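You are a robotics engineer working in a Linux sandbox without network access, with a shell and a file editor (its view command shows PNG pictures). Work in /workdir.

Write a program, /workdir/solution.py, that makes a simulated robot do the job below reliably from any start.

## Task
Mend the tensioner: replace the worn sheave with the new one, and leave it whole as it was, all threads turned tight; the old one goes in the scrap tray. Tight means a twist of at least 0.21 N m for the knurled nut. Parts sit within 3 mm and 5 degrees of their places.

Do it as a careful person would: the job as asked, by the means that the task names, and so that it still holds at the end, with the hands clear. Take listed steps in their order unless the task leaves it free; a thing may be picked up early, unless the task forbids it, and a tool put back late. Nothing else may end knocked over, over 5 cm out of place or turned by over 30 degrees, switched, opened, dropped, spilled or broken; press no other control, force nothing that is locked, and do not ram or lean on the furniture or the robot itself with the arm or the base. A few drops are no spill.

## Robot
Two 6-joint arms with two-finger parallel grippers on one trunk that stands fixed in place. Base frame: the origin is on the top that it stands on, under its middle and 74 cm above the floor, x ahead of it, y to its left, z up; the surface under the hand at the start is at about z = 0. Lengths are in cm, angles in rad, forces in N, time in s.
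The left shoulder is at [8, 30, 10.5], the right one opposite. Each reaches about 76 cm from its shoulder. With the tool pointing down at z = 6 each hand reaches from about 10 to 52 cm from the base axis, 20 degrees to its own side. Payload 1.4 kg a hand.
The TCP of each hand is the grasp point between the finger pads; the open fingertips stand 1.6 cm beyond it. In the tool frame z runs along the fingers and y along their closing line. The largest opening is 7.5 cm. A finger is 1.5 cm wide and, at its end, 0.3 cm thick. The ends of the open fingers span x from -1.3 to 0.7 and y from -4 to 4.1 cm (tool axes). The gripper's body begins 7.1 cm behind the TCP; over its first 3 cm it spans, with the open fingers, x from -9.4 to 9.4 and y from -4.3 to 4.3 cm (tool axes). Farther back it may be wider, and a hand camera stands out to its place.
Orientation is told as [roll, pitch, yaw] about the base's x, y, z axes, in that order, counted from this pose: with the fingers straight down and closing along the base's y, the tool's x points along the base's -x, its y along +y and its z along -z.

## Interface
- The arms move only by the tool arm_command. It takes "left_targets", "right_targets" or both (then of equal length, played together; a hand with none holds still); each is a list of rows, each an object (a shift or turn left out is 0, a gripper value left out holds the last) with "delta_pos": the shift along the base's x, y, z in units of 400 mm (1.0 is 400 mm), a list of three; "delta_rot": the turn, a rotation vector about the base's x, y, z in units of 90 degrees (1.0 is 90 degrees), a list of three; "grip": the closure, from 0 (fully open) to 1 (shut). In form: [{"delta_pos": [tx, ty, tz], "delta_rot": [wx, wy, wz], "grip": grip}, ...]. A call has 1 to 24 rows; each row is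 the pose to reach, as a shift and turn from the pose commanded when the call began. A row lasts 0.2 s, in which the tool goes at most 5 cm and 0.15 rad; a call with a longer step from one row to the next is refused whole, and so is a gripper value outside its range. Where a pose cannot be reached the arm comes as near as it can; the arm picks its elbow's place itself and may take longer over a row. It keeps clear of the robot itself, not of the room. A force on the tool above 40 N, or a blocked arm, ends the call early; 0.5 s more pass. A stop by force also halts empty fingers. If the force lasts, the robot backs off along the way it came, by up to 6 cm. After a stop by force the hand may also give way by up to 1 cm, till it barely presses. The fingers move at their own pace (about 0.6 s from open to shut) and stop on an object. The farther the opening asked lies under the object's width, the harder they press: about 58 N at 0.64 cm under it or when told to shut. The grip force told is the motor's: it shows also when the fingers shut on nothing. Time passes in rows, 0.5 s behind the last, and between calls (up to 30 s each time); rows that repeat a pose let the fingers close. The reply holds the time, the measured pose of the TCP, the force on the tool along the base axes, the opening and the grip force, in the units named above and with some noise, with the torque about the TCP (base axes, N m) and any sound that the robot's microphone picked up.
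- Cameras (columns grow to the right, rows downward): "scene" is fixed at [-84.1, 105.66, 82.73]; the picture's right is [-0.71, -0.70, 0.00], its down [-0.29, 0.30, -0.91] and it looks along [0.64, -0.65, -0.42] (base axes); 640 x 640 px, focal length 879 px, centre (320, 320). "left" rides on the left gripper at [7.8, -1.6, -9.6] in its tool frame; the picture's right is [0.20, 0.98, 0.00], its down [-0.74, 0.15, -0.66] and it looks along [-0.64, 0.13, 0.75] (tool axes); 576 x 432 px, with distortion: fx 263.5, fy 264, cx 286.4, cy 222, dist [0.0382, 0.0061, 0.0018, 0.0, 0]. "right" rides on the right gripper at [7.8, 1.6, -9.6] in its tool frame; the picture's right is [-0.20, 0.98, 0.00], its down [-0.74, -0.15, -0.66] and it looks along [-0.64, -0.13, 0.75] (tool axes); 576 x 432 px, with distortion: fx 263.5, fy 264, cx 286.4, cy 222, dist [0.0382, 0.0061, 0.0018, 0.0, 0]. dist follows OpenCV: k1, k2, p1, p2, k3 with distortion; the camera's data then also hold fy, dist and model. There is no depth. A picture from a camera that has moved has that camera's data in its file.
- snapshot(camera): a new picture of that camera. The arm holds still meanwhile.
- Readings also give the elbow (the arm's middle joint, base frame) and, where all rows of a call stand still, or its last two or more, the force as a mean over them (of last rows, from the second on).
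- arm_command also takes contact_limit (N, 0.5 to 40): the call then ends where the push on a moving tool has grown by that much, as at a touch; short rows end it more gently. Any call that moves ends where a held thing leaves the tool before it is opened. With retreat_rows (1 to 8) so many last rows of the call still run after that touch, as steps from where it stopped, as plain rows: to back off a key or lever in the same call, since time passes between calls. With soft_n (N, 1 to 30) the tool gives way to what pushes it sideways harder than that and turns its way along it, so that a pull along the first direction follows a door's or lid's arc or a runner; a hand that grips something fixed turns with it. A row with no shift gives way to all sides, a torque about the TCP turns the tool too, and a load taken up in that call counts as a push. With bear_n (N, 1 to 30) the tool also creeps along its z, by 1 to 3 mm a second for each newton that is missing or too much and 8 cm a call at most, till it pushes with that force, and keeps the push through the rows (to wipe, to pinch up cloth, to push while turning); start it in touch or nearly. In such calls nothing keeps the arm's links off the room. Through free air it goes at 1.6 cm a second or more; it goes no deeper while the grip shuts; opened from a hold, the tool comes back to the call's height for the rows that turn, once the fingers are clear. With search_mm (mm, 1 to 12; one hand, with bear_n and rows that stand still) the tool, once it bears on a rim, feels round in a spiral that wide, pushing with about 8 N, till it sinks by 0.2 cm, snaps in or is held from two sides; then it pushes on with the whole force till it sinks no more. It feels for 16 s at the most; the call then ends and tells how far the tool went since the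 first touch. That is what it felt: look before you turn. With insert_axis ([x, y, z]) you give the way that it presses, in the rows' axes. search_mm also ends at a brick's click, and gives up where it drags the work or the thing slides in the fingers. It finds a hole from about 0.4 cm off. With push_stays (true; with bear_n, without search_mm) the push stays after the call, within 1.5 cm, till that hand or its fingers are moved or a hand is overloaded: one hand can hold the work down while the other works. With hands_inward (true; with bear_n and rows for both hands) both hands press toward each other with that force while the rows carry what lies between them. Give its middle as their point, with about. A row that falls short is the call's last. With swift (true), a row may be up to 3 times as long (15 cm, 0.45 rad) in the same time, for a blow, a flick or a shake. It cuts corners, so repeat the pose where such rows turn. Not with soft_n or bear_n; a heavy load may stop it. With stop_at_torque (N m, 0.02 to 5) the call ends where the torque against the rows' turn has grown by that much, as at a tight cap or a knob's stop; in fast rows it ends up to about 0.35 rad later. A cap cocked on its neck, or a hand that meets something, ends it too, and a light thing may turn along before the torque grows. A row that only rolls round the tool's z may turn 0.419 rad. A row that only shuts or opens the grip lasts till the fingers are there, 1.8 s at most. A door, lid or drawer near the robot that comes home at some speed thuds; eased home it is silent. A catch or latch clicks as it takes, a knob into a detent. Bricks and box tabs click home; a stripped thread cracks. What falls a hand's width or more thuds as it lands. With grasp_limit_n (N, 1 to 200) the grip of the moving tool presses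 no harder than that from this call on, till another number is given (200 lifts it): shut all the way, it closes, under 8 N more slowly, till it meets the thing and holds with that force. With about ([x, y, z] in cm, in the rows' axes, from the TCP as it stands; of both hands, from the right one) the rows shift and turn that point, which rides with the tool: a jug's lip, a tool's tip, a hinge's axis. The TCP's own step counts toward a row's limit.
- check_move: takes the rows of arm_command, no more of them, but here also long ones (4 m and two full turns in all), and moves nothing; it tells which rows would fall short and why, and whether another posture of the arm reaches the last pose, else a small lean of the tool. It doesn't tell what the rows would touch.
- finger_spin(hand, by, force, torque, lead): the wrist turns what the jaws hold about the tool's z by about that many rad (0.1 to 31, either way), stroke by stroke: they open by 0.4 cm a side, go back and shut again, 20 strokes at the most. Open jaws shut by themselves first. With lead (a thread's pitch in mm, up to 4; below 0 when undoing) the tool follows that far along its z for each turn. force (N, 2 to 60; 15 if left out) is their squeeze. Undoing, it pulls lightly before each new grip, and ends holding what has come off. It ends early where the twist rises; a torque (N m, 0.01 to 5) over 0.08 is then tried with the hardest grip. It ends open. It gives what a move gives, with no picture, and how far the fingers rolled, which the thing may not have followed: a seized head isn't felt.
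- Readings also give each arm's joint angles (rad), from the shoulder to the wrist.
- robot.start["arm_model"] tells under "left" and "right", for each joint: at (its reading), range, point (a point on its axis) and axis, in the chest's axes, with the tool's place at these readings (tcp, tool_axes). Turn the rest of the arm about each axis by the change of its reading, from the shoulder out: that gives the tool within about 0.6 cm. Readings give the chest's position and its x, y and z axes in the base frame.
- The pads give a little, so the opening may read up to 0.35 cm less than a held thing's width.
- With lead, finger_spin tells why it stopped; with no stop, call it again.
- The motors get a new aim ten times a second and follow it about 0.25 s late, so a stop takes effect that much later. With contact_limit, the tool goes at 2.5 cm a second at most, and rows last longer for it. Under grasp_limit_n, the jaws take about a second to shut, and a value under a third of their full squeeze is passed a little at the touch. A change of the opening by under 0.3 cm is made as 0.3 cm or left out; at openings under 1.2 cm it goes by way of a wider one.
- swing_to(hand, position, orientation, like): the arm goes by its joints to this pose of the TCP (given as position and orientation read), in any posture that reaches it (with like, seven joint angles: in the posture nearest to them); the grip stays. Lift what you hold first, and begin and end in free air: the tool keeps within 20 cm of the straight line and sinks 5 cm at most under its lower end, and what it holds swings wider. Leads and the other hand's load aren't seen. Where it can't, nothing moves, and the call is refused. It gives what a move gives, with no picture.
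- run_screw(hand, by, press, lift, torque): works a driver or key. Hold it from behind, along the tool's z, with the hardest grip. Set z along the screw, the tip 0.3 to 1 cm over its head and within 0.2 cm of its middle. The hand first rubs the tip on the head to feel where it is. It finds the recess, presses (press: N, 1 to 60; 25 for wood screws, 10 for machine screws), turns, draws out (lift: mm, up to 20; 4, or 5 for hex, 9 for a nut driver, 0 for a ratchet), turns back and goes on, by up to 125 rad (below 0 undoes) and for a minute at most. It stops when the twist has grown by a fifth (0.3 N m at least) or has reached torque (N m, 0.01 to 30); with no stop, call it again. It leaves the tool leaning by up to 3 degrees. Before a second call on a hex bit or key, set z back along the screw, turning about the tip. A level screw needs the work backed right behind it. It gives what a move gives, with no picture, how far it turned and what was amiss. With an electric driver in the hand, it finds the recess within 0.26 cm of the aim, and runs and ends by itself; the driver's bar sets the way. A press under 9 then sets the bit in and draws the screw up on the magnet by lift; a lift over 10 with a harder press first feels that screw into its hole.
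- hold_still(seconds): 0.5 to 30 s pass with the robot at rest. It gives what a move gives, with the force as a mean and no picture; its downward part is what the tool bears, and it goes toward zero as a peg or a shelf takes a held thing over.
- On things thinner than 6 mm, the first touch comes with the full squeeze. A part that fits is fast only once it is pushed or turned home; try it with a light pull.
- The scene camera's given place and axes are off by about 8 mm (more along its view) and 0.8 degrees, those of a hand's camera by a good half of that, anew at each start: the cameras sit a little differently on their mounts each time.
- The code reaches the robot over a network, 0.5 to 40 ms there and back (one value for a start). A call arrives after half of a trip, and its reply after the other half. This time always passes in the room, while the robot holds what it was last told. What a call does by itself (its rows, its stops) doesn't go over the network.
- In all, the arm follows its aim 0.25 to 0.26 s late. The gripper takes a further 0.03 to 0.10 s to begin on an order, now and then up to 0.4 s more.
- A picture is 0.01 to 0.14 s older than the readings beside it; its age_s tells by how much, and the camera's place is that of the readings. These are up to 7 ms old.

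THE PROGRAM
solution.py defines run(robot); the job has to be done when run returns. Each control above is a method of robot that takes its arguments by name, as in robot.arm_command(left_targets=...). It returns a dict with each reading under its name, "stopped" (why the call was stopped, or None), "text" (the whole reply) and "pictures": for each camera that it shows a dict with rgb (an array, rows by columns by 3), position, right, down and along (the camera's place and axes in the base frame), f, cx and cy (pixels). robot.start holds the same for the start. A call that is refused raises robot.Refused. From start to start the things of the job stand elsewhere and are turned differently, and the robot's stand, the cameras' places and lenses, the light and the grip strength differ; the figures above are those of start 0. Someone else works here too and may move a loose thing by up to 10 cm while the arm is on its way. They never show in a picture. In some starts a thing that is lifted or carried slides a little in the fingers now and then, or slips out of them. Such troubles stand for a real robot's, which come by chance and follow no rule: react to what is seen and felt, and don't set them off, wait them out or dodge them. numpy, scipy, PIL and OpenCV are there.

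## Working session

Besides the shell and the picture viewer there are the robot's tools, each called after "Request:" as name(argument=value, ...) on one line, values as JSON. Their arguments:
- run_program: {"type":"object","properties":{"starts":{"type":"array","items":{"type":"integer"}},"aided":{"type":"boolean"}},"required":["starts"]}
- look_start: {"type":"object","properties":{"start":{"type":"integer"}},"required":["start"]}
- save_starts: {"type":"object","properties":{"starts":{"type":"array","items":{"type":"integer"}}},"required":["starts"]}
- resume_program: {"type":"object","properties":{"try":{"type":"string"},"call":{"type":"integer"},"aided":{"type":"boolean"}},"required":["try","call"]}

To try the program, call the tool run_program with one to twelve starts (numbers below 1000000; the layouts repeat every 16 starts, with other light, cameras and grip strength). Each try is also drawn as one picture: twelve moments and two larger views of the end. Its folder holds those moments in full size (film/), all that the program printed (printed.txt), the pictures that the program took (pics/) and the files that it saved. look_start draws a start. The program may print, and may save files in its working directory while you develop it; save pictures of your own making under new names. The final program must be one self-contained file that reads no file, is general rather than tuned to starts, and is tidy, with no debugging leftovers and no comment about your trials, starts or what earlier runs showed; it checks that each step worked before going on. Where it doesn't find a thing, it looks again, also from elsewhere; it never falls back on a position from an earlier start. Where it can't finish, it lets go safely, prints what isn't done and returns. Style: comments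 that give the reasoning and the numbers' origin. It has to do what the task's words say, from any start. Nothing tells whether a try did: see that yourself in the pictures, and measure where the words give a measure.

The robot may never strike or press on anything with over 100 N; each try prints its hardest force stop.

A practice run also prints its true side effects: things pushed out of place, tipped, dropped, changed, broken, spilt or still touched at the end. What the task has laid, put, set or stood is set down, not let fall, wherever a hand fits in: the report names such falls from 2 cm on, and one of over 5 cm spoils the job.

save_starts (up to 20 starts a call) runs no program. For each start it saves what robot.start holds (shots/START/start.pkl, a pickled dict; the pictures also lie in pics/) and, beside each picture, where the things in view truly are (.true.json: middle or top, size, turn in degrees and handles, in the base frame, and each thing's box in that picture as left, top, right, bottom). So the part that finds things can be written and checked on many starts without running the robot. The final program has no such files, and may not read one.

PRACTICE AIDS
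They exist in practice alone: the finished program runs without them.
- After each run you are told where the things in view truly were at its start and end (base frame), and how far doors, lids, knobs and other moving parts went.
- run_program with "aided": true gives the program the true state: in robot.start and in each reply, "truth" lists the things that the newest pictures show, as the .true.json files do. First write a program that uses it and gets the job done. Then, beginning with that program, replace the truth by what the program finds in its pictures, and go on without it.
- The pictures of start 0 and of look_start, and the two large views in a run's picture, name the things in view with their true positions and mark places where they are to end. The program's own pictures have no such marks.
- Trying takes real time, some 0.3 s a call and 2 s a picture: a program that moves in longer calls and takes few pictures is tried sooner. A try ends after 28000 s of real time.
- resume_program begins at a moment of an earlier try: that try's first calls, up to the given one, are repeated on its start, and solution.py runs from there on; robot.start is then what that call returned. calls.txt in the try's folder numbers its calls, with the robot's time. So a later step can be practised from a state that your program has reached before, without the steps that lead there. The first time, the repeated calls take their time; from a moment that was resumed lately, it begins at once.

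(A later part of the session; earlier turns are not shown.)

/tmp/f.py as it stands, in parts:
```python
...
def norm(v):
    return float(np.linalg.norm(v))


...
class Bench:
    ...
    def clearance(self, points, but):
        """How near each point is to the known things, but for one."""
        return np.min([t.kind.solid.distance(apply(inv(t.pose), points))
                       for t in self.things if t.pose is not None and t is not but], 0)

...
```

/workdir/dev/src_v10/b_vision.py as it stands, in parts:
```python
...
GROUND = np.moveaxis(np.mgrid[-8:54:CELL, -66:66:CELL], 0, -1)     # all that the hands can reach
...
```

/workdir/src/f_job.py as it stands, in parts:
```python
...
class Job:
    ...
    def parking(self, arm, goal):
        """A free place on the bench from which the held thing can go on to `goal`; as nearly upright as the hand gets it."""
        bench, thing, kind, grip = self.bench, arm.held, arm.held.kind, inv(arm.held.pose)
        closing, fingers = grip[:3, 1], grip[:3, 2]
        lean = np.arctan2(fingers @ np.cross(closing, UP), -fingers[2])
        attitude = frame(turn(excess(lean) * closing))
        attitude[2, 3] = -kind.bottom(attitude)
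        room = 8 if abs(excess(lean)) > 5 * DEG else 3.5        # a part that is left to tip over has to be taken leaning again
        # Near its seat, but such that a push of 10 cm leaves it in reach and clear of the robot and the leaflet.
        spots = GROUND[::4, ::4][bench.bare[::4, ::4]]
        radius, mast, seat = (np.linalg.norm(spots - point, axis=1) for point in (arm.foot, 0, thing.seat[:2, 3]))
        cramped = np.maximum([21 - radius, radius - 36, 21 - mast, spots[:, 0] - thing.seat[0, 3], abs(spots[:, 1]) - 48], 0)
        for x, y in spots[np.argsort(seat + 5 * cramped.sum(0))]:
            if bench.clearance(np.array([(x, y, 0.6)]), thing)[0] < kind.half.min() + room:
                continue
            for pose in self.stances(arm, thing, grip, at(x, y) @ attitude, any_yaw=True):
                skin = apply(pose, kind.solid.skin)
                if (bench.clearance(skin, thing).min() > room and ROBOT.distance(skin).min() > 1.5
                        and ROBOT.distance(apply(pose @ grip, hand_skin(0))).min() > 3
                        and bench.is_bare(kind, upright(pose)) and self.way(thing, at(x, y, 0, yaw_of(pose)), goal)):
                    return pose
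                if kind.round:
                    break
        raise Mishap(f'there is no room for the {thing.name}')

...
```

```bash
cd /workdir && sed -n 277,630p src/f_job.py; grep -h -E "layout|X" /tmp/mc0.txt /tmp/mc1.txt | head -80
```

```text
        if norm(axis) > 0.85:       # on edge: it tips over, at best onto its underside
            ways = [-axis / norm(axis), axis / norm(axis)]
        else:
            ways = sorted((turn(yaw * DEG * UP)[:, 0] for yaw in range(0, 360, 30)), key=crowding)[:4]
        # They push from behind: the tips are 1.2 wide and taper, so 1.5 behind the thing they come down clear of it.
        for way in ways if kind is not TRAY else ():        # the tray has to keep its bearing
            back = 1.5 - (near_top @ way)[abs(near_top @ np.cross(way, UP)) < 2].min()
            yield way, np.r_[(middle - back * way)[:2], top], 0.6
        # Or they drag it, by its middle or else by what sticks out: a sheave's flange, the tray's floor.
        for ahead, way in product((0, 3.8), ways):
            plumb = [np.r_[(middle + ahead * way)[:2], z] for z in np.arange(skin[:, 2].max(), 0, -0.05)]
            inside = kind.solid.distance(apply(inv(thing.pose), plumb)) < 0.02
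            if inside.any():
                yield way, plumb[inside.argmax()], 0

    def shoves(self, thing):
        """Ways to move a thing that no grip fits: an arm, the hand's pose in the thing's frame, and the stroke."""
        for way, point, deeper in self.touches(thing):
            for arm, lean, spin in product(self.nearest(point), LEANS, SPINS):
                hand = arm.over(at(*point, arm.heading(point) + spin) @ thing.kind.grip(lean), point[2])
                low = inv(thing.pose) @ raised(hand, -deeper)
                if all(self.has_room(arm, thing, at(*s * way) @ thing.pose, low, 0) for s in (0, 2, 4)):
                    yield arm, inv(thing.pose) @ hand, 4 * way

    def shove(self, thing):
        plan = None if thing.mounted else next(self.shoves(thing), None)
        if plan is None:
            self.unbar()
            if not thing.mounted:       # a new look may place it otherwise
                thing.lose(thing.pose)
            raise Mishap(f'no hand can get at the {thing.name}')
        arm, grip, stroke = plan
        DBG.note('drag', stroke, grip[:3, 3], (thing.pose @ grip)[:3, 2], arm.spin(thing.pose @ grip) / DEG)
        self.approach(arm, thing, grip, 0)
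        top = arm.lowest(thing.pose @ grip)
        arm.go(raised(thing.pose @ grip, 1), 0.5)
        self.sink(arm, top - 0.2, top + 0.3)
        arm.line(raised(arm.aim, -PRESS))
        arm.barred.append(arm.pose)     # if the part stays, the next shove is another
        thing.lose(at(*stroke) @ thing.pose, fallen=True)
        arm.line(at(*stroke) @ arm.aim, 0.4)

    # -- putting
    def holding(self, arm, pose):
        """The hand's pose that has the held part at a pose."""
        return pose @ inv(arm.held.pose)

    def lower(self, arm, z):
        """Aims the held part straight down at a height, looks, and gives the height that it has come to."""
        arm.steer(raised(arm.pose, z - (arm.pose @ arm.held.pose)[2, 3]), 0.3)
        self.watch(arm)
        return (arm.pose @ arm.held.pose)[2, 3]

    def let_go(self, arm, mounted):
        thing = arm.held
        arm.send([arm.read])        # a pressing hand would spring down as it opens
        arm.grip(thing.kind.opening)
        thing.pose, thing.mounted, arm.held = arm.pose @ thing.pose, mounted, None

    def set_down(self, arm, goal, floor, *free):
        """Puts the held part on the bench or, with that among the free things, in the tray."""
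        thing = arm.held

        def above(dz):
            return lambda: arm.over(self.holding(arm, goal()), floor + dz)

        self.travel(arm, arm.aloft(above(0)()))
        arm.go(above(6)())
        self.watch(arm, *free)
        self.settle(arm, above(4), 0.4, *free)
        if not free and self.bench.clearance(apply(goal(), thing.kind.solid.skin), thing).min() < 1.5:
            raise Mishap(f'the place for the {thing.name} is no longer free')
        self.settle(arm, above(1.2), 0.3)
        self.sink(arm, floor - 0.8, floor + 0.8)
        DBG.note('touch at', arm.lowest(arm.pose) - floor, arm.pose[:2, 3])
        if arm.lowest(arm.pose) > floor + 0.6:
            raise Mishap(f'something is under the {thing.name}')
        self.let_go(arm, False)
        if tilt_of(goal()) < 5 * DEG:
            thing.pose = at_height(upright(thing.pose), floor)
            arm.go(raised(arm.pose, 4.5), 0.7)
            self.watch(arm, thing)
        else:
            DBG.note('turned to', tilt_of(goal()) / DEG)
            thing.lose(thing.pose, fallen=True)
            self.rise(arm, 0.7)

    def wiggle(self, arm):
        """Feels round with the pressed part: 0.45 cm outdoes the joints' friction and a miss of 0.15."""
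        centre = arm.aim
        radii = 0.45 * np.minimum(np.arange(2, 24) / 16, 1)
        arm.send([moved(centre, np.r_[r * np.cos(0.9 * k), r * np.sin(0.9 * k), 0, 0, 0, 1.2 * DEG * np.sin(2.1 * k)])
                  for k, r in enumerate(radii)] + [centre] * 2)
        self.watch(arm)
        return (arm.pose @ arm.held.pose)[2, 3]

    def sink(self, arm, z, top):
        """Lowers the hand or its part to a height, unless it touches below `top`: after a step of 0.2 cm that the
        hand hardly follows it presses with under 4 N, and a spacer swings in the fingers only from 6 N on."""
        arm.line(raised(arm.aim, -0.7), 0.35)       # takes up the joints' friction
        for _ in range(int((arm.lowest(arm.pose) - z) / 0.2) + 6):
            before = arm.read[2, 3]
            if arm.lowest(arm.pose) < z or before - arm.aim[2, 3] > 1:      # down, or blocked with 10 N
                break
            arm.send([raised(arm.aim, -0.2)])
            if before - arm.read[2, 3] < 0.07 and arm.lowest(arm.pose) < top:
                break

    def enter(self, arm, seat):
        """Gets the held part onto its post. The bores leave 0.11 cm, less than the joints' friction, which
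        however repeats: so after a miss the same dip is made again, shifted by what it missed. If that
        fails too, the dips search round, first along the camera's view, in which it sees least well."""
        rim = arm.held.kind.rim
        depth = 0.16 if arm.held.kind is NUT else 0.4        # a nut's thread begins 0.3 inside
        if rim < STUD_TOP:
            self.settle(arm, lambda: self.holding(arm, at_height(seat, STUD_TOP + 0.7)), 0.2)
        self.settle(arm, lambda: self.holding(arm, at_height(seat, rim + 1)), 0.08)
        for x, y in 0.13 * np.array([(0, 0), (1, 0), (-1, 0), (0, 1), (0, -1), (2, 0), (-2, 0), (0, 0)]):
            above = arm.aim
            self.sink(arm, rim - depth - 0.1, rim + 0.3)
            self.watch(arm)
            if (arm.pose @ arm.held.pose)[2, 3] < rim - depth:
                return
            miss = gap(arm.pose @ arm.held.pose, seat @ at(x, y)) * (1, 1, 0, 1, 1, 1)
            DBG.note('missed by', miss)
            arm.line(moved(above, miss), 0.4)
            self.watch(arm)
        raise Mishap(f'the {arm.held.name} does not go on its post')

    def mount(self, arm, seat):
        thing, home = arm.held, seat[2, 3]
        self.travel(arm, self.holding(arm, at_height(seat, CROSS_Z)))
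        self.watch(arm)
        self.enter(arm, seat)
        if thing.kind is NUT:
            self.screw_on(arm, thing)
        else:
            z = self.lower(arm, home - PRESS)
            for _ in range(3):
                if z > home + 0.2:
                    self.lower(arm, home - PRESS)
                    z = self.wiggle(arm)
            if z > home + 0.2:
                raise Mishap(f'the {thing.name} sticks on its post')
            self.let_go(arm, True)
            thing.pose = seat
        arm.go(raised(arm.pose, 3), 0.7)
        self.watch(arm, thing)
        if not thing.seen or abs(thing.pose[2, 3] - home) > 0.2:
            raise Mishap(f'the {thing.name} is not down on its seat')
        thing.pose = thing.seat

    # -- the nuts
    def round_nut(self, arm, nut, grip, spin, dz=0.):
        """The hand's pose on the nut, turned about the stud. The hand leans, so the wrist alone can't do this."""
        return at(*nut.seat[:2, 3], nut.pose[2, 3] + dz, arm.heading(nut.seat[:, 3]) + spin) @ grip

    def span(self, arm, nut, grip):
        """How far to either side the hand can turn the nut, even at the stud's top."""
        dz = STUD_TOP + 0.4 - nut.pose[2, 3]
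        for span in np.array([92, 80, 65, 50]) * DEG:
            if all(arm.reaches(self.round_nut(arm, nut, grip, side * span, dz)) for side in (-1, 1)):
                return span
        return 35 * DEG

    def stroke(self, arm, nut, grip, end, dz, **options):
        """Turns the hand about the stud: swiftly, unless it is to stop at a torque."""
        start, step = arm.spin(arm.pose), (8 if options else 16) * DEG
        spins = np.linspace(start, end, int(abs(end - start) / step) + 2)[1:]
        aims = [arm.as_read(self.round_nut(arm, nut, grip, spin, dz)) for spin in spins]
        return arm.send(aims + aims[-1:], **options or {'swift': True})

    def regrip(self, arm, nut, grip, spin, sag):
        """Takes the nut anew at another spin. Gives the sag, by which strokes have to be aimed too high."""
        if arm.opening < NUT.opening - 0.5:
            arm.grip(NUT.opening)
        self.stroke(arm, nut, grip, spin, sag)
        low = self.round_nut(arm, nut, grip, spin)[2, 3] - arm.pose[2, 3]
        if abs(low) > 0.15:
            sag = np.clip(sag + low, -0.3, 1.)
            arm.go(self.round_nut(arm, nut, grip, spin, sag))
        self.shut(arm, nut)
        return sag

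    def unscrew(self, arm, nut, grip):
        """Ends with the freed nut in the fingers. Its thread is 6 turns of 0.125 cm long."""
        span, sag = self.span(arm, nut, grip), 0.2
        self.stroke(arm, nut, grip, -span / 2, sag)
        self.watch(arm)
        for _ in range(int(9 * np.pi / span)):
            sag = self.regrip(arm, nut, grip, -span, sag)
            if nut.pose[2, 3] < NUT_Z + 0.5:
                self.stroke(arm, nut, grip, span, sag)
            else:
                # A nut that is pressed jams at the thread's end, so the last turns lift a little.
                # Then a pull of 9 N tells whether it is off.
                z = arm.pose[2, 3]
                self.stroke(arm, nut, grip, span, sag + 0.2, stop_at_torque=0.3)
                spin = arm.spin(arm.pose)
                arm.go(self.round_nut(arm, nut, grip, spin, sag + 0.9), 0.25)
                if arm.pose[2, 3] > z + 0.4:
                    nut.pose = upright(arm.pose @ inv(grip))
                    return
                arm.go(self.round_nut(arm, nut, grip, spin, sag))
            self.watch(arm, nut)
            DBG.note('nut z', nut.pose[2, 3])
        arm.grip(NUT.opening)
        raise Mishap(f'the {nut.name} does not come off')

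    def screw_on(self, arm, nut):
        """Runs the held nut, which sits on the stud's end, down and tightens it. Ends with open fingers."""
        grip, held = NUT.grip(np.arccos(-arm.pose[2, 2])), inv(nut.pose)
        held = at(0, 0, 0, -yaw_of(held)) @ held
        nut.pose, nut.mounted, arm.held = at_height(nut.seat, (arm.pose @ nut.pose)[2, 3]), True, None
        span, sag, friction = self.span(arm, nut, grip), 0.2, []
        self.stroke(arm, nut, held, -span, -0.3, stop_at_torque=0.3)
        for _ in range(int(10 * np.pi / span)):
            self.watch(arm, nut)
            DBG.note('nut z', nut.pose[2, 3], arm.torque)
            sag = self.regrip(arm, nut, grip, span, sag)
            left = nut.pose[2, 3] - NUT_Z
            press = 0.45 if left > 0.55 else 0.1        # till the thread has surely caught
            if self.stroke(arm, nut, grip, -span, sag - press, **{'stop_at_torque': 0.15} if left < 0.2 else {}):
                friction.append(abs(arm.torque))
                continue
            self.watch(arm, nut)
            if nut.pose[2, 3] < NUT_Z + 0.15 and self.tighten(arm, nut, grip, sag, np.median(friction or [0.1])):
                arm.go(self.round_nut(arm, nut, grip, arm.spin(arm.pose), sag))
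                arm.grip(NUT.opening)
                return
        arm.grip(NUT.opening)
        raise Mishap(f'the {nut.name} does not run down')

    def tighten(self, arm, nut, grip, sag, friction):
        """The twist grows by 0.08 N m in 3 degrees, and the fingers would slip at 0.75."""
        self.regrip(arm, nut, grip, 20 * DEG, sag)
        twists = [0]
        for spin in np.arange(17, -20, -3) * DEG:
            arm.send([arm.as_read(self.round_nut(arm, nut, grip, spin, sag))] * 2)
            twists.append(arm.torque - friction)
            DBG.note('twist', arm.torque, friction)
            if np.mean(twists[-2:]) > TIGHT:
                return True
        return np.mean(twists[-5:]) > 0.28      # weak fingers slip sooner; five readings leave less doubt

    # -- whole moves
    def park(self, arm, goal):
        spot = self.parking(arm, goal)
        self.set_down(arm, lambda: spot, 0)

    def carry(self, thing, place):
        """One leg of a part's way. Tells whether it has arrived; if no one hand can do it, it is put down between them."""
        bench = self.bench
        arm = next((arm for arm in self.arms if arm.held is thing), None)
        for missing in [thing] + [bench.tray] * (place is SCRAP):
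            if missing.pose is None:
                self.search(missing)
        goal = at_height(bench.tray.pose, TRAY_FLOOR) if place is SCRAP else thing.seat
        if place is SCRAP and not self.way(thing, goal, goal):      # the tray has been pushed to where no hand reaches in
            if arm:
                self.park(arm, None)
            self.shove(bench.tray)
            return False
        # A part that has fallen, or is still in hand after a mishap, may sit askew, so it is put down and taken anew.
        onward = place is not PARK and not thing.fallen and (arm is None or place is SCRAP)
        if arm is None:
            way = onward and self.way(thing, thing.pose, goal)
            if not way:
                onward, way = False, self.way(thing, thing.pose, None)
            if not way:
                if place is SCRAP and TRAY.margin((inv(goal) @ thing.pose)[None, :2, 3])[0] < -WORN.radius:
                    print('The worn sheave has fallen into the tray and is left as it lies.')
                    return True
                self.shove(thing)
                return False
            arm = way[0]
            self.take(thing, *way)
        stance = next(self.stances(arm, thing, inv(thing.pose), goal), None) if onward else None
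        if stance is None:
            self.park(arm, goal)
            return place is PARK and not thing.fallen
        if place is SEAT:
            self.mount(arm, stance)
        else:
            self.set_down(arm, lambda: at(*bench.tray.pose[:2, 3], TRAY_FLOOR, yaw_of(stance)), TRAY_FLOOR, bench.tray)
        return True

    def persist(self, step, *args):
        """Repeats a step until it tells that it is done. A part that has tumbled may need twenty legs and looks."""
        self.unbar()
        for _ in range(30):
            try:
                if step(*args):
                    return
            except Mishap as mishap:
                print(f'Trying again: {mishap}.')
                self.recover()
        raise Mishap(f'it did not work to {self.todo[0]}')

    def unbar(self):
        for arm in self.arms:
            arm.barred = []

    def recover(self):
        for arm in self.arms:
            if arm.lowest(arm.pose) < 5:        # something unseen may be in the way, so the next try goes otherwise
                arm.barred.append(arm.pose)
            if arm.held and arm.opening < arm.held.kind.width - 0.8:
                arm.held.lose(upright(arm.pose @ arm.held.pose), fallen=True)
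                arm.held = None

    def mend(self):
        bench = self.bench
        self.persist(self.survey)
        # Nothing is taken apart before all that the job needs is found.
        self.todo[0] = 'find the new sheave and the scrap tray'
        self.persist(lambda: self.search(bench.new) and self.search(bench.tray))
        stack, worn = next((stack, t) for stack in bench.stacks for t in stack if t.kind is WORN)
        bench.new.seat = worn.seat
        above = bench.nuts + [bench.bar] + stack[:stack.index(worn):-1]
        steps = [(t, PARK) for t in above] + [(worn, SCRAP)] + [(t, SEAT) for t in [bench.new] + above[::-1]]
        self.steps(steps)

    def steps(self, steps):
        while steps:
            self.todo = [f'put the {thing.name} {place}' for thing, place in steps]
            DBG.step(self, steps)
            self.persist(self.carry, *steps.pop(0))

    def withdraw(self):
        """Takes the hands away. What one still holds goes to a free place or, failing that, onto what is below."""
        for arm in self.arms:
            with suppress(Mishap):
                if arm.held:
                    self.park(arm, None)
            with suppress(Mishap):
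                if arm.held:
                    self.sink(arm, -0.8, CROSS_Z)
                    if arm.lowest(arm.pose) > -0.6:     # else there is no bench
                        self.let_go(arm, False)
            with suppress(Mishap):
                self.rest(arm)


def run(robot):
    job = Job(robot)
    try:
        job.mend()
    except Exception as trouble:        # whatever it is, the hands have to let go and get clear
        print(f'Given up: {trouble}. Not done: {"; ".join(job.todo)}.')
    job.withdraw()
layout 0 parked [[14.0, -8.0], [24.0, 22.0], [24.0, 44.0], [26.0, -40.0]]
  X 0 left nut [24. 22.] -> [15.7 25.3] rfoot 10.8 mast 29.8 clear 7.4
  X 0 right nut [14. -8.] -> [ 9.  -1.6] rfoot 28.5 mast 9.1 clear 9.0
  X 0 right nut [14. -8.] -> [ 8.3 -1.8] rfoot 28.3 mast 8.5 clear 9.6
  X 0 right nut [14. -8.] -> [ 6.3 -1.5] rfoot 28.6 mast 6.5 clear 9.0
  X 0 right nut [14. -8.] -> [ 6.5 -2.4] rfoot 27.6 mast 6.9 clear 8.2
layout 2 parked [[30.0, -22.0], [30.0, 12.0], [18.0, -10.0], [18.0, 4.0]]
layout 4 parked [[14.0, -12.0], [24.0, 12.0], [24.0, -44.0], [14.0, -4.0]]
  X 4 right upper spacer [14. -4.] -> [4.9 1.2] rfoot 28.8 mast 5.1 clear 13.3
  X 4 right upper spacer [14. -4.] -> [ 8.2 -0.8] rfoot 29.3 mast 8.3 clear 9.9
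  X 4 right upper spacer [14. -4.] -> [ 4.5 -0.2] rfoot 29.8 mast 4.5 clear 12.4
  X 4 right upper spacer [14. -4.] -> [ 3.8 -2.1] rfoot 28.0 mast 4.3 clear 11.5
  X 4 right upper spacer [14. -4.] -> [ 4.9 -4.1] rfoot 26.0 mast 6.4 clear 9.3
  X 4 right upper spacer [14. -4.] -> [ 7.8 -1.2] rfoot 28.9 mast 7.9 clear 9.7
  X 4 right upper spacer [14. -4.] -> [ 7.2 -4.1] rfoot 25.9 mast 8.3 clear 7.7
  X 4 right nut [ 14. -12.] -> [ 15.  -22.4] rfoot 11.8 mast 26.9 clear 1.5
layout 6 parked [[18.0, -10.0], [18.0, -2.0], [14.0, -16.0], [34.0, -28.0]]
  X 6 tie bar [ 14. -16.] -> [ 11.3 -24.7] rfoot 7.5 mast 27.2 clear 0.5
  X 6 tie bar [ 14. -16.] -> [  9.9 -20.9] rfoot 9.9 mast 23.1 clear 2.9
  X 6 tie bar [ 14. -16.] -> [ 13.3 -21.8] rfoot 11.0 mast 25.6 clear 2.3
  X 6 tie bar [ 14. -16.] -> [ 10.9 -23.3] rfoot 8.3 mast 25.7 clear 1.4
  X 6 tie bar [ 14. -16.] -> [  8.7 -19.1] rfoot 11.3 mast 21.0 clear 4.1
  X 6 tie bar [ 14. -16.] -> [  5.7 -19.2] rfoot 10.8 mast 20.0 clear 4.6
  X 6 tie bar [ 14. -16.] -> [  9.  -19.8] rfoot 10.6 mast 21.8 clear 3.7
  X 6 tie bar [ 14. -16.] -> [ 10.2 -23.8] rfoot 7.5 mast 25.8 clear 1.5
layout 8 parked [[18.0, -10.0], [18.0, -2.0], [14.0, -16.0], [34.0, -30.0]]
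  X 8 tie bar [ 14. -16.] -> [ 11.5 -21.1] rfoot 10.4 mast 24.0 clear 1.6
  X 8 tie bar [ 14. -16.] -> [ 11.3 -20.6] rfoot 10.8 mast 23.5 clear 1.9
  X 8 tie bar [ 14. -16.] -> [  9.8 -19.1] rfoot 11.5 mast 21.5 clear 2.9
  X 8 tie bar [ 14. -16.] -> [  6.9 -20. ] rfoot 10.0 mast 21.2 clear 4.1
  X 8 tie bar [ 14. -16.] -> [  9.8 -20.8] rfoot 10.0 mast 23.0 clear 1.9
  X 8 tie bar [ 14. -16.] -> [  7.5 -23.1] rfoot 7.0 mast 24.3 clear 2.4
  X 8 tie bar [ 14. -16.] -> [  8.1 -19.9] rfoot 10.3 mast 21.5 clear 2.9
  X 8 tie bar [ 14. -16.] -> [ 13.4 -21.2] rfoot 11.5 mast 25.0 clear 1.4
  X 8 left nut [18. -2.] -> [ 7.8 -2.3] rfoot 27.7 mast 8.2 clear 9.8
layout 10 parked [[18.0, -10.0], [26.0, 18.0], [18.0, 12.0], [18.0, -2.0]]
layout 12 parked [[18.0, -10.0], [18.0, -2.0], [24.0, -48.0], [18.0, -18.0]]
  X 12 right upper spacer [ 18. -18.] -> [ 13.9 -27.6] rfoot 8.3 mast 31.0 clear 7.0
  X 12 right upper spacer [ 18. -18.] -> [ 14.8 -24.9] rfoot 10.2 mast 29.0 clear 7.3
  X 12 right upper spacer [ 18. -18.] -> [ 14.3 -26. ] rfoot 9.2 mast 29.7 clear 7.3
  X 12 right upper spacer [ 18. -18.] -> [ 16.2 -27.9] rfoot 10.4 mast 32.3 clear 4.8
  X 12 right upper spacer [ 18. -18.] -> [ 14.1 -26.6] rfoot 8.8 mast 30.1 clear 7.2
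  X 12 right upper spacer [ 18. -18.] -> [ 15.8 -26.4] rfoot 10.4 mast 30.8 clear 5.8
  X 12 right upper spacer [ 18. -18.] -> [ 13.3 -22.6] rfoot 10.4 mast 26.2 clear 9.0
  X 12 right upper spacer [ 18. -18.] -> [  9.7 -20.3] rfoot 10.4 mast 22.5 clear 10.5
  X 12 right upper spacer [ 18. -18.] -> [  9.7 -23.5] rfoot 7.5 mast 25.4 clear 12.5
layout 14 parked [[18.0, 10.0], [30.0, 28.0], [30.0, 40.0], [18.0, 2.0]]
layout 1 parked [[18.0, -10.0], [26.0, 12.0], [18.0, 4.0], [30.0, -40.0]]
layout 3 parked [[26.0, -30.0], [14.0, -12.0], [24.0, -44.0], [14.0, -48.0]]
  X 3 right upper spacer [ 14. -48.] -> [ 10.3 -40.6] rfoot 11.4 mast 41.8 clear 4.2
  X 3 left nut [ 14. -12.] -> [ 11.  -21.4] rfoot 9.9 mast 24.1 clear 7.1
layout 5 parked [[18.0, -10.0], [18.0, 10.0], [30.0, 36.0], [18.0, -2.0]]
layout 7 parked [[18.0, 10.0], [30.0, 44.0], [22.0, 46.0], [18.0, 2.0]]
layout 9 parked [[18.0, -10.0], [18.0, 10.0], [28.0, -38.0], [32.0, -18.0]]
layout 11 parked [[18.0, -10.0], [30.0, 22.0], [18.0, 12.0], [18.0, -2.0]]
layout 13 parked [[18.0, 10.0], [30.0, 44.0], [18.0, -4.0], [16.0, 16.0]]
  X 13 right upper spacer [16. 16.] -> [11.  24.2] rfoot 7.6 mast 26.6 clear 12.2
  X 13 right upper spacer [16. 16.] -> [ 9.9 19.8] rfoot 10.9 mast 22.1 clear 9.9
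layout 15 parked [[18.0, 10.0], [26.0, 30.0], [28.0, 42.0], [18.0, 2.0]]
  X 15 right upper spacer [18.  2.] -> [8.  1.1] rfoot 28.9 mast 8.0 clear 3.1
  X 15 left nut [26. 30.] -> [17.9 30.8] rfoot 11.9 mast 35.6 clear 7.9
  X 15 left nut [26. 30.] -> [16.7 34.4] rfoot 11.6 mast 38.3 clear 11.5
  X 15 left nut [26. 30.] -> [17.6 29.9] rfoot 11.6 mast 34.7 clear 7.0
```

```bash
cd /workdir && cp -r src dev/src_v11 && python - <<'E'
p='src/f_job.py'; s=open(p).read()
old=s[s.index("        # Near its seat, but such that a push of 10 cm"):s.index("            if bench.clearance(np.array([(x, y, 0.6)]), thing)[0]")]
new='''        # Near its seat, but such that a push of 10 cm leaves it in reach and clear of the leaflet. Above all it
        # must not come within 12.5 cm of an arm's foot or 9.5 of the mast, for no hand gets in there.
        spots = GROUND[::4, ::4][bench.bare[::4, ::4]]
        radius, other, mast, seat = (np.linalg.norm(spots - point, axis=1)
                                     for point in (arm.foot, arm.foot * (1, -1), 0, thing.seat[:2, 3]))
        cramped = np.maximum([22.5 - radius, 22.5 - other, 19.5 - mast], 0).sum(0)
        remote = np.maximum([radius - 36, spots[:, 0] - thing.seat[0, 3], abs(spots[:, 1]) - 48], 0).sum(0)
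        for x, y in spots[np.argsort(seat + 15 * cramped + 4 * remote)]:
'''
s=s.replace(old,new); open(p,'w').write(s)
E
cat dev/off.py | head -20; grep -n "GROUND" src/b_vision.py | head; (python dev/mc.py 0 30 > /tmp/mc0.txt 2>&1 &) ; (python dev/mc.py 1 30 > /tmp/mc1.txt 2>&1 &); sleep 500; cat /tmp/mc0.txt /tmp/mc1.txt | grep -E "layout|X|END|Error"
```

```text
import pickle,glob,sys,os,json
_cwd=os.getcwd(); os.chdir('/tmp')
exec(''.join(open('/workdir/'+f).read() for f in ['src/a_geometry.py','dev/dbg.py','src/b_vision.py','src/c_shapes.py','src/d_arm.py','src/e_bench.py','src/f_job.py']))
os.chdir(_cwd); print=_say
@lru_cache(None)
def shots(run): return sorted((f[:-4] for f in glob.glob(run+'/pics/*.png') if not os.path.basename(f).startswith('000')),key=lambda f:int(os.path.basename(f).split('_')[0]))
def picture(run,shot):
    b=shots(run)[shot]; d=json.load(open(b+'.json')); d['rgb']=cv2.imread(b+'.png')[:,:,::-1]; return d
def looks(run):
    out=[]
    with open(run+'/looks.pkl','rb') as f:
        while True:
            try: out.append(pickle.load(f))
            except EOFError: return out
def view_of(run,L): return View(picture(run,L['shot']))
def bodies_of(L,key='pose'):
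    return [Body(globals()[t['kind']].solid,t[key],t['held'],t['spread'],t['mounted'] or t['spread'] is not None) for t in L['things']]+[Body(s,np.eye(4),True,used=False) for s in hand_solids(round(L['opening'],1))]
class FakeArm:
    def __init__(s,run,L):
        s.view=view_of(run,L); s.pose=L['pose']; s.mount=L['mount']; s.opening=L['opening']; s.held=None; s.name=L['arm']
312:GROUND = np.moveaxis(np.mgrid[-8:54:CELL, -66:66:CELL], 0, -1)     # all that the hands can reach
316:    """The cells of GROUND at height z: their pixels, and the material of the known body that
318:    rays = apply(inv(camera), np.dstack([GROUND, np.full(GROUND.shape[:2], z)]))
346:        centre = GROUND[tuple(cell)]
349:        score[alike[:, None, None] & (np.linalg.norm(GROUND - centre, axis=-1) < kind.half.min() + 1.5)] = 0grep: (standard input): binary file matches
```

```bash
cd /workdir && ps aux | grep mc.py | head; cat /tmp/mc0.txt /tmp/mc1.txt | grep -a -E "layout|X|END|Error"
```

```text
agent    14165  0.0  0.0   4320  2628 ?        S    13:44   0:00 grep mc.py
layout 0 parked [[32.0, -12.0], [28.0, 22.0], [26.0, 42.0], [26.0, -42.0]]
layout 2 parked [[30.0, -22.0], [30.0, 12.0], [18.0, -8.0], [18.0, 6.0]]
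layout 4 parked [[26.0, -42.0], [24.0, 12.0], [22.0, -48.0], [12.0, -52.0]]
layout 6 parked [[18.0, -10.0], [18.0, -2.0], [30.0, -50.0], [34.0, -28.0]]
layout 8 parked [[18.0, -10.0], [18.0, -2.0], [36.0, -34.0], [28.0, -48.0]]
layout 10 parked [[18.0, -8.0], [18.0, 8.0], [30.0, 34.0], [30.0, -36.0]]
layout 12 parked [[18.0, -10.0], [18.0, 4.0], [24.0, -48.0], [34.0, -48.0]]
layout 14 parked [[18.0, 8.0], [30.0, 28.0], [30.0, 40.0], [18.0, -4.0]]
END
END
layout 1 parked [[18.0, -10.0], [26.0, 12.0], [18.0, 4.0], [30.0, -40.0]]
layout 3 parked [[24.0, -44.0], [18.0, 8.0], [20.0, -50.0], [30.0, -48.0]]
layout 5 parked [[18.0, -8.0], [18.0, 10.0], [30.0, 36.0], [34.0, -16.0]]
layout 7 parked [[18.0, 8.0], [30.0, 44.0], [22.0, 46.0], [16.0, -10.0]]
layout 9 parked [[18.0, -8.0], [18.0, 8.0], [28.0, -38.0], [32.0, -18.0]]
layout 11 parked [[18.0, -8.0], [30.0, 22.0], [18.0, 8.0], [34.0, -12.0]]
layout 13 parked [[18.0, 8.0], [34.0, 28.0], [30.0, 44.0], [18.0, -4.0]]
layout 15 parked [[18.0, 8.0], [28.0, 42.0], [22.0, 46.0], [34.0, 44.0]]
END
```

```bash
cd /workdir && cat /tmp/mc0.txt | tr -d '\0' | head -70; echo; grep -a -c " s " /tmp/mc0.txt /tmp/mc1.txt
```

```text
layout 0 parked [[32.0, -12.0], [28.0, 22.0], [26.0, 42.0], [26.0, -42.0]]
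  s 0 scrap tray [ 21.2 -21.8] -> [ 17.3 -25.6] rfoot 12.1 mast 30.9 clear 9.4
  s 0 scrap tray [ 21.2 -21.8] -> [ 17.2 -24. ] rfoot 12.7 mast 29.5 clear 8.7
  s 0 scrap tray [ 21.2 -21.8] -> [ 18.4 -27. ] rfoot 12.7 mast 32.7 clear 7.7
  s 0 new sheave [23.2 32.9] -> [17.6 31.5] rfoot 11.7 mast 36.1 clear 6.2
  s 0 new sheave [23.2 32.9] -> [15.8 30.3] rfoot 9.8 mast 34.2 clear 7.8
  s 0 new sheave [23.2 32.9] -> [16.7 26.2] rfoot 11.3 mast 31.1 clear 5.3
  s 0 new sheave [23.2 32.9] -> [16.9 28.7] rfoot 11.0 mast 33.3 clear 7.0
  s 0 new sheave [23.2 32.9] -> [16.5 29.3] rfoot 10.5 mast 33.6 clear 7.7
  s 0 new sheave [23.2 32.9] -> [18. 32.] rfoot 12.2 mast 36.8 clear 5.6
  s 0 new sheave [23.2 32.9] -> [17.  28.3] rfoot 11.1 mast 33.0 clear 6.7
  s 0 left nut [28. 22.] -> [33.4 13.1] rfoot 32.2 mast 35.9 clear 0.5
layout 2 parked [[30.0, -22.0], [30.0, 12.0], [18.0, -8.0], [18.0, 6.0]]
  s 2 scrap tray [ 22.5 -33.6] -> [ 18.1 -32.2] rfoot 12.3 mast 36.9 clear 4.8
  s 2 new sheave [ 9.3 12.9] -> [ 4.1 19.2] rfoot 11.0 mast 19.6 clear 13.4
  s 2 tie bar [18. -8.] -> [ 22.3 -11.4] rfoot 24.7 mast 25.0 clear 0.6
layout 4 parked [[26.0, -42.0], [24.0, 12.0], [22.0, -48.0], [12.0, -52.0]]
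  s 4 scrap tray [ 25.1 -28.5] -> [ 18.7 -28.5] rfoot 12.8 mast 34.1 clear 4.3
  s 4 new sheave [ 9.  14.1] -> [ 2.4 20.3] rfoot 10.3 mast 20.5 clear 12.9
  s 4 new sheave [ 9.  14.1] -> [ 0.6 19.1] rfoot 12.2 mast 19.1 clear 14.4
  s 4 new sheave [ 9.  14.1] -> [14.  23.1] rfoot 10.6 mast 27.0 clear 8.9
  s 4 new sheave [ 9.  14.1] -> [ 2.7 20.7] rfoot 9.9 mast 20.9 clear 12.7
layout 6 parked [[18.0, -10.0], [18.0, -2.0], [30.0, -50.0], [34.0, -28.0]]
  s 6 scrap tray [ 23.8 -36.6] -> [ 18.5 -29.1] rfoot 12.5 mast 34.4 clear 1.3
layout 8 parked [[18.0, -10.0], [18.0, -2.0], [36.0, -34.0], [28.0, -48.0]]
  s 8 scrap tray [ 22.8 -36.3] -> [ 17.7 -27.3] rfoot 12.0 mast 32.5 clear 0.9
  s 8 tie bar [ 36. -34.] -> [ 31.8 -35.2] rfoot 26.3 mast 47.4 clear 0.7
  s 8 tie bar [ 36. -34.] -> [ 32.8 -38.2] rfoot 28.0 mast 50.4 clear 1.1
layout 10 parked [[18.0, -8.0], [18.0, 8.0], [30.0, 34.0], [30.0, -36.0]]
layout 12 parked [[18.0, -10.0], [18.0, 4.0], [24.0, -48.0], [34.0, -48.0]]
  s 12 tie bar [ 24. -48.] -> [ 18.5 -39.9] rfoot 16.0 mast 44.0 clear 0.5
layout 14 parked [[18.0, 8.0], [30.0, 28.0], [30.0, 40.0], [18.0, -4.0]]
  s 14 new sheave [21.3 35.4] -> [14.  37.6] rfoot 11.0 mast 40.1 clear 8.2
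  s 14 new sheave [21.3 35.4] -> [13.8 37.2] rfoot 10.6 mast 39.7 clear 8.6
  s 14 new sheave [21.3 35.4] -> [15.3 35.5] rfoot 10.8 mast 38.7 clear 8.4
  s 14 new sheave [21.3 35.4] -> [16.6 34.6] rfoot 11.6 mast 38.4 clear 7.9
  s 14 new sheave [21.3 35.4] -> [12.4 38.6] rfoot 10.7 mast 40.5 clear 8.8
  s 14 new sheave [21.3 35.4] -> [16.7 34.8] rfoot 11.8 mast 38.6 clear 7.7
  s 14 new sheave [21.3 35.4] -> [14.9 34.9] rfoot 10.1 mast 37.9 clear 9.1
  s 14 new sheave [21.3 35.4] -> [15.9 35. ] rfoot 11.1 mast 38.4 clear 8.2
  s 14 new sheave [21.3 35.4] -> [18.  30.3] rfoot 12.0 mast 35.3 clear 4.9
END
  s 14 new sheave [21.3 35.4] -> [12.4 38.6] rfoot 10.7 mast 40.5 clear 8.8
  s 14 new sheave [21.3 35.4] -> [16.7 34.8] rfoot 11.8 mast 38.6 clear 7.7
  s 14 new sheave [21.3 35.4] -> [14.9 34.9] rfoot 10.1 mast 37.9 clear 9.1
  s 14 new sheave [21.3 35.4] -> [15.9 35. ] rfoot 11.1 mast 38.4 clear 8.2
  s 14 new sheave [21.3 35.4] -> [18.  30.3] rfoot 12.0 mast 35.3 clear 4.9
END

/tmp/mc0.txt:38
/tmp/mc1.txt:11
```

```bash
cd /workdir && cat dev/final.py && python dev/final.py && python -m py_compile solution.py && grep -c DBG solution.py; wc solution.py; cp solution.py dev/solution_v12.py; cp -r src dev/src_v12; python -m pyflakes solution.py 2>&1 | head
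```

```text
import re,sys
P='/workdir/src/'
parts=[open(P+n).read().strip('\n') for n in ('a_geometry.py','b_vision.py','c_shapes.py','d_arm.py','e_bench.py','f_job.py')]
s=open(P+'0_doc.txt').read()+'\n\n\n'.join(parts)+'\n'
s=''.join(l for l in s.splitlines(True) if not l.lstrip().startswith('DBG.'))
old='''        self.steps(steps)

    def steps(self, steps):
'''
assert old in s
s=s.replace(old,'')
assert 'DBG' not in s
compile(s,'s','exec')
open(sys.argv[1] if len(sys.argv)>1 else '/workdir/solution.py','w').write(s)
print(len(s.splitlines()),'lines, longest',max(map(len,s.splitlines())))
1682 lines, longest 127
0
 1682 11755 87660 solution.py
python3.13: No module named pyflakes
```

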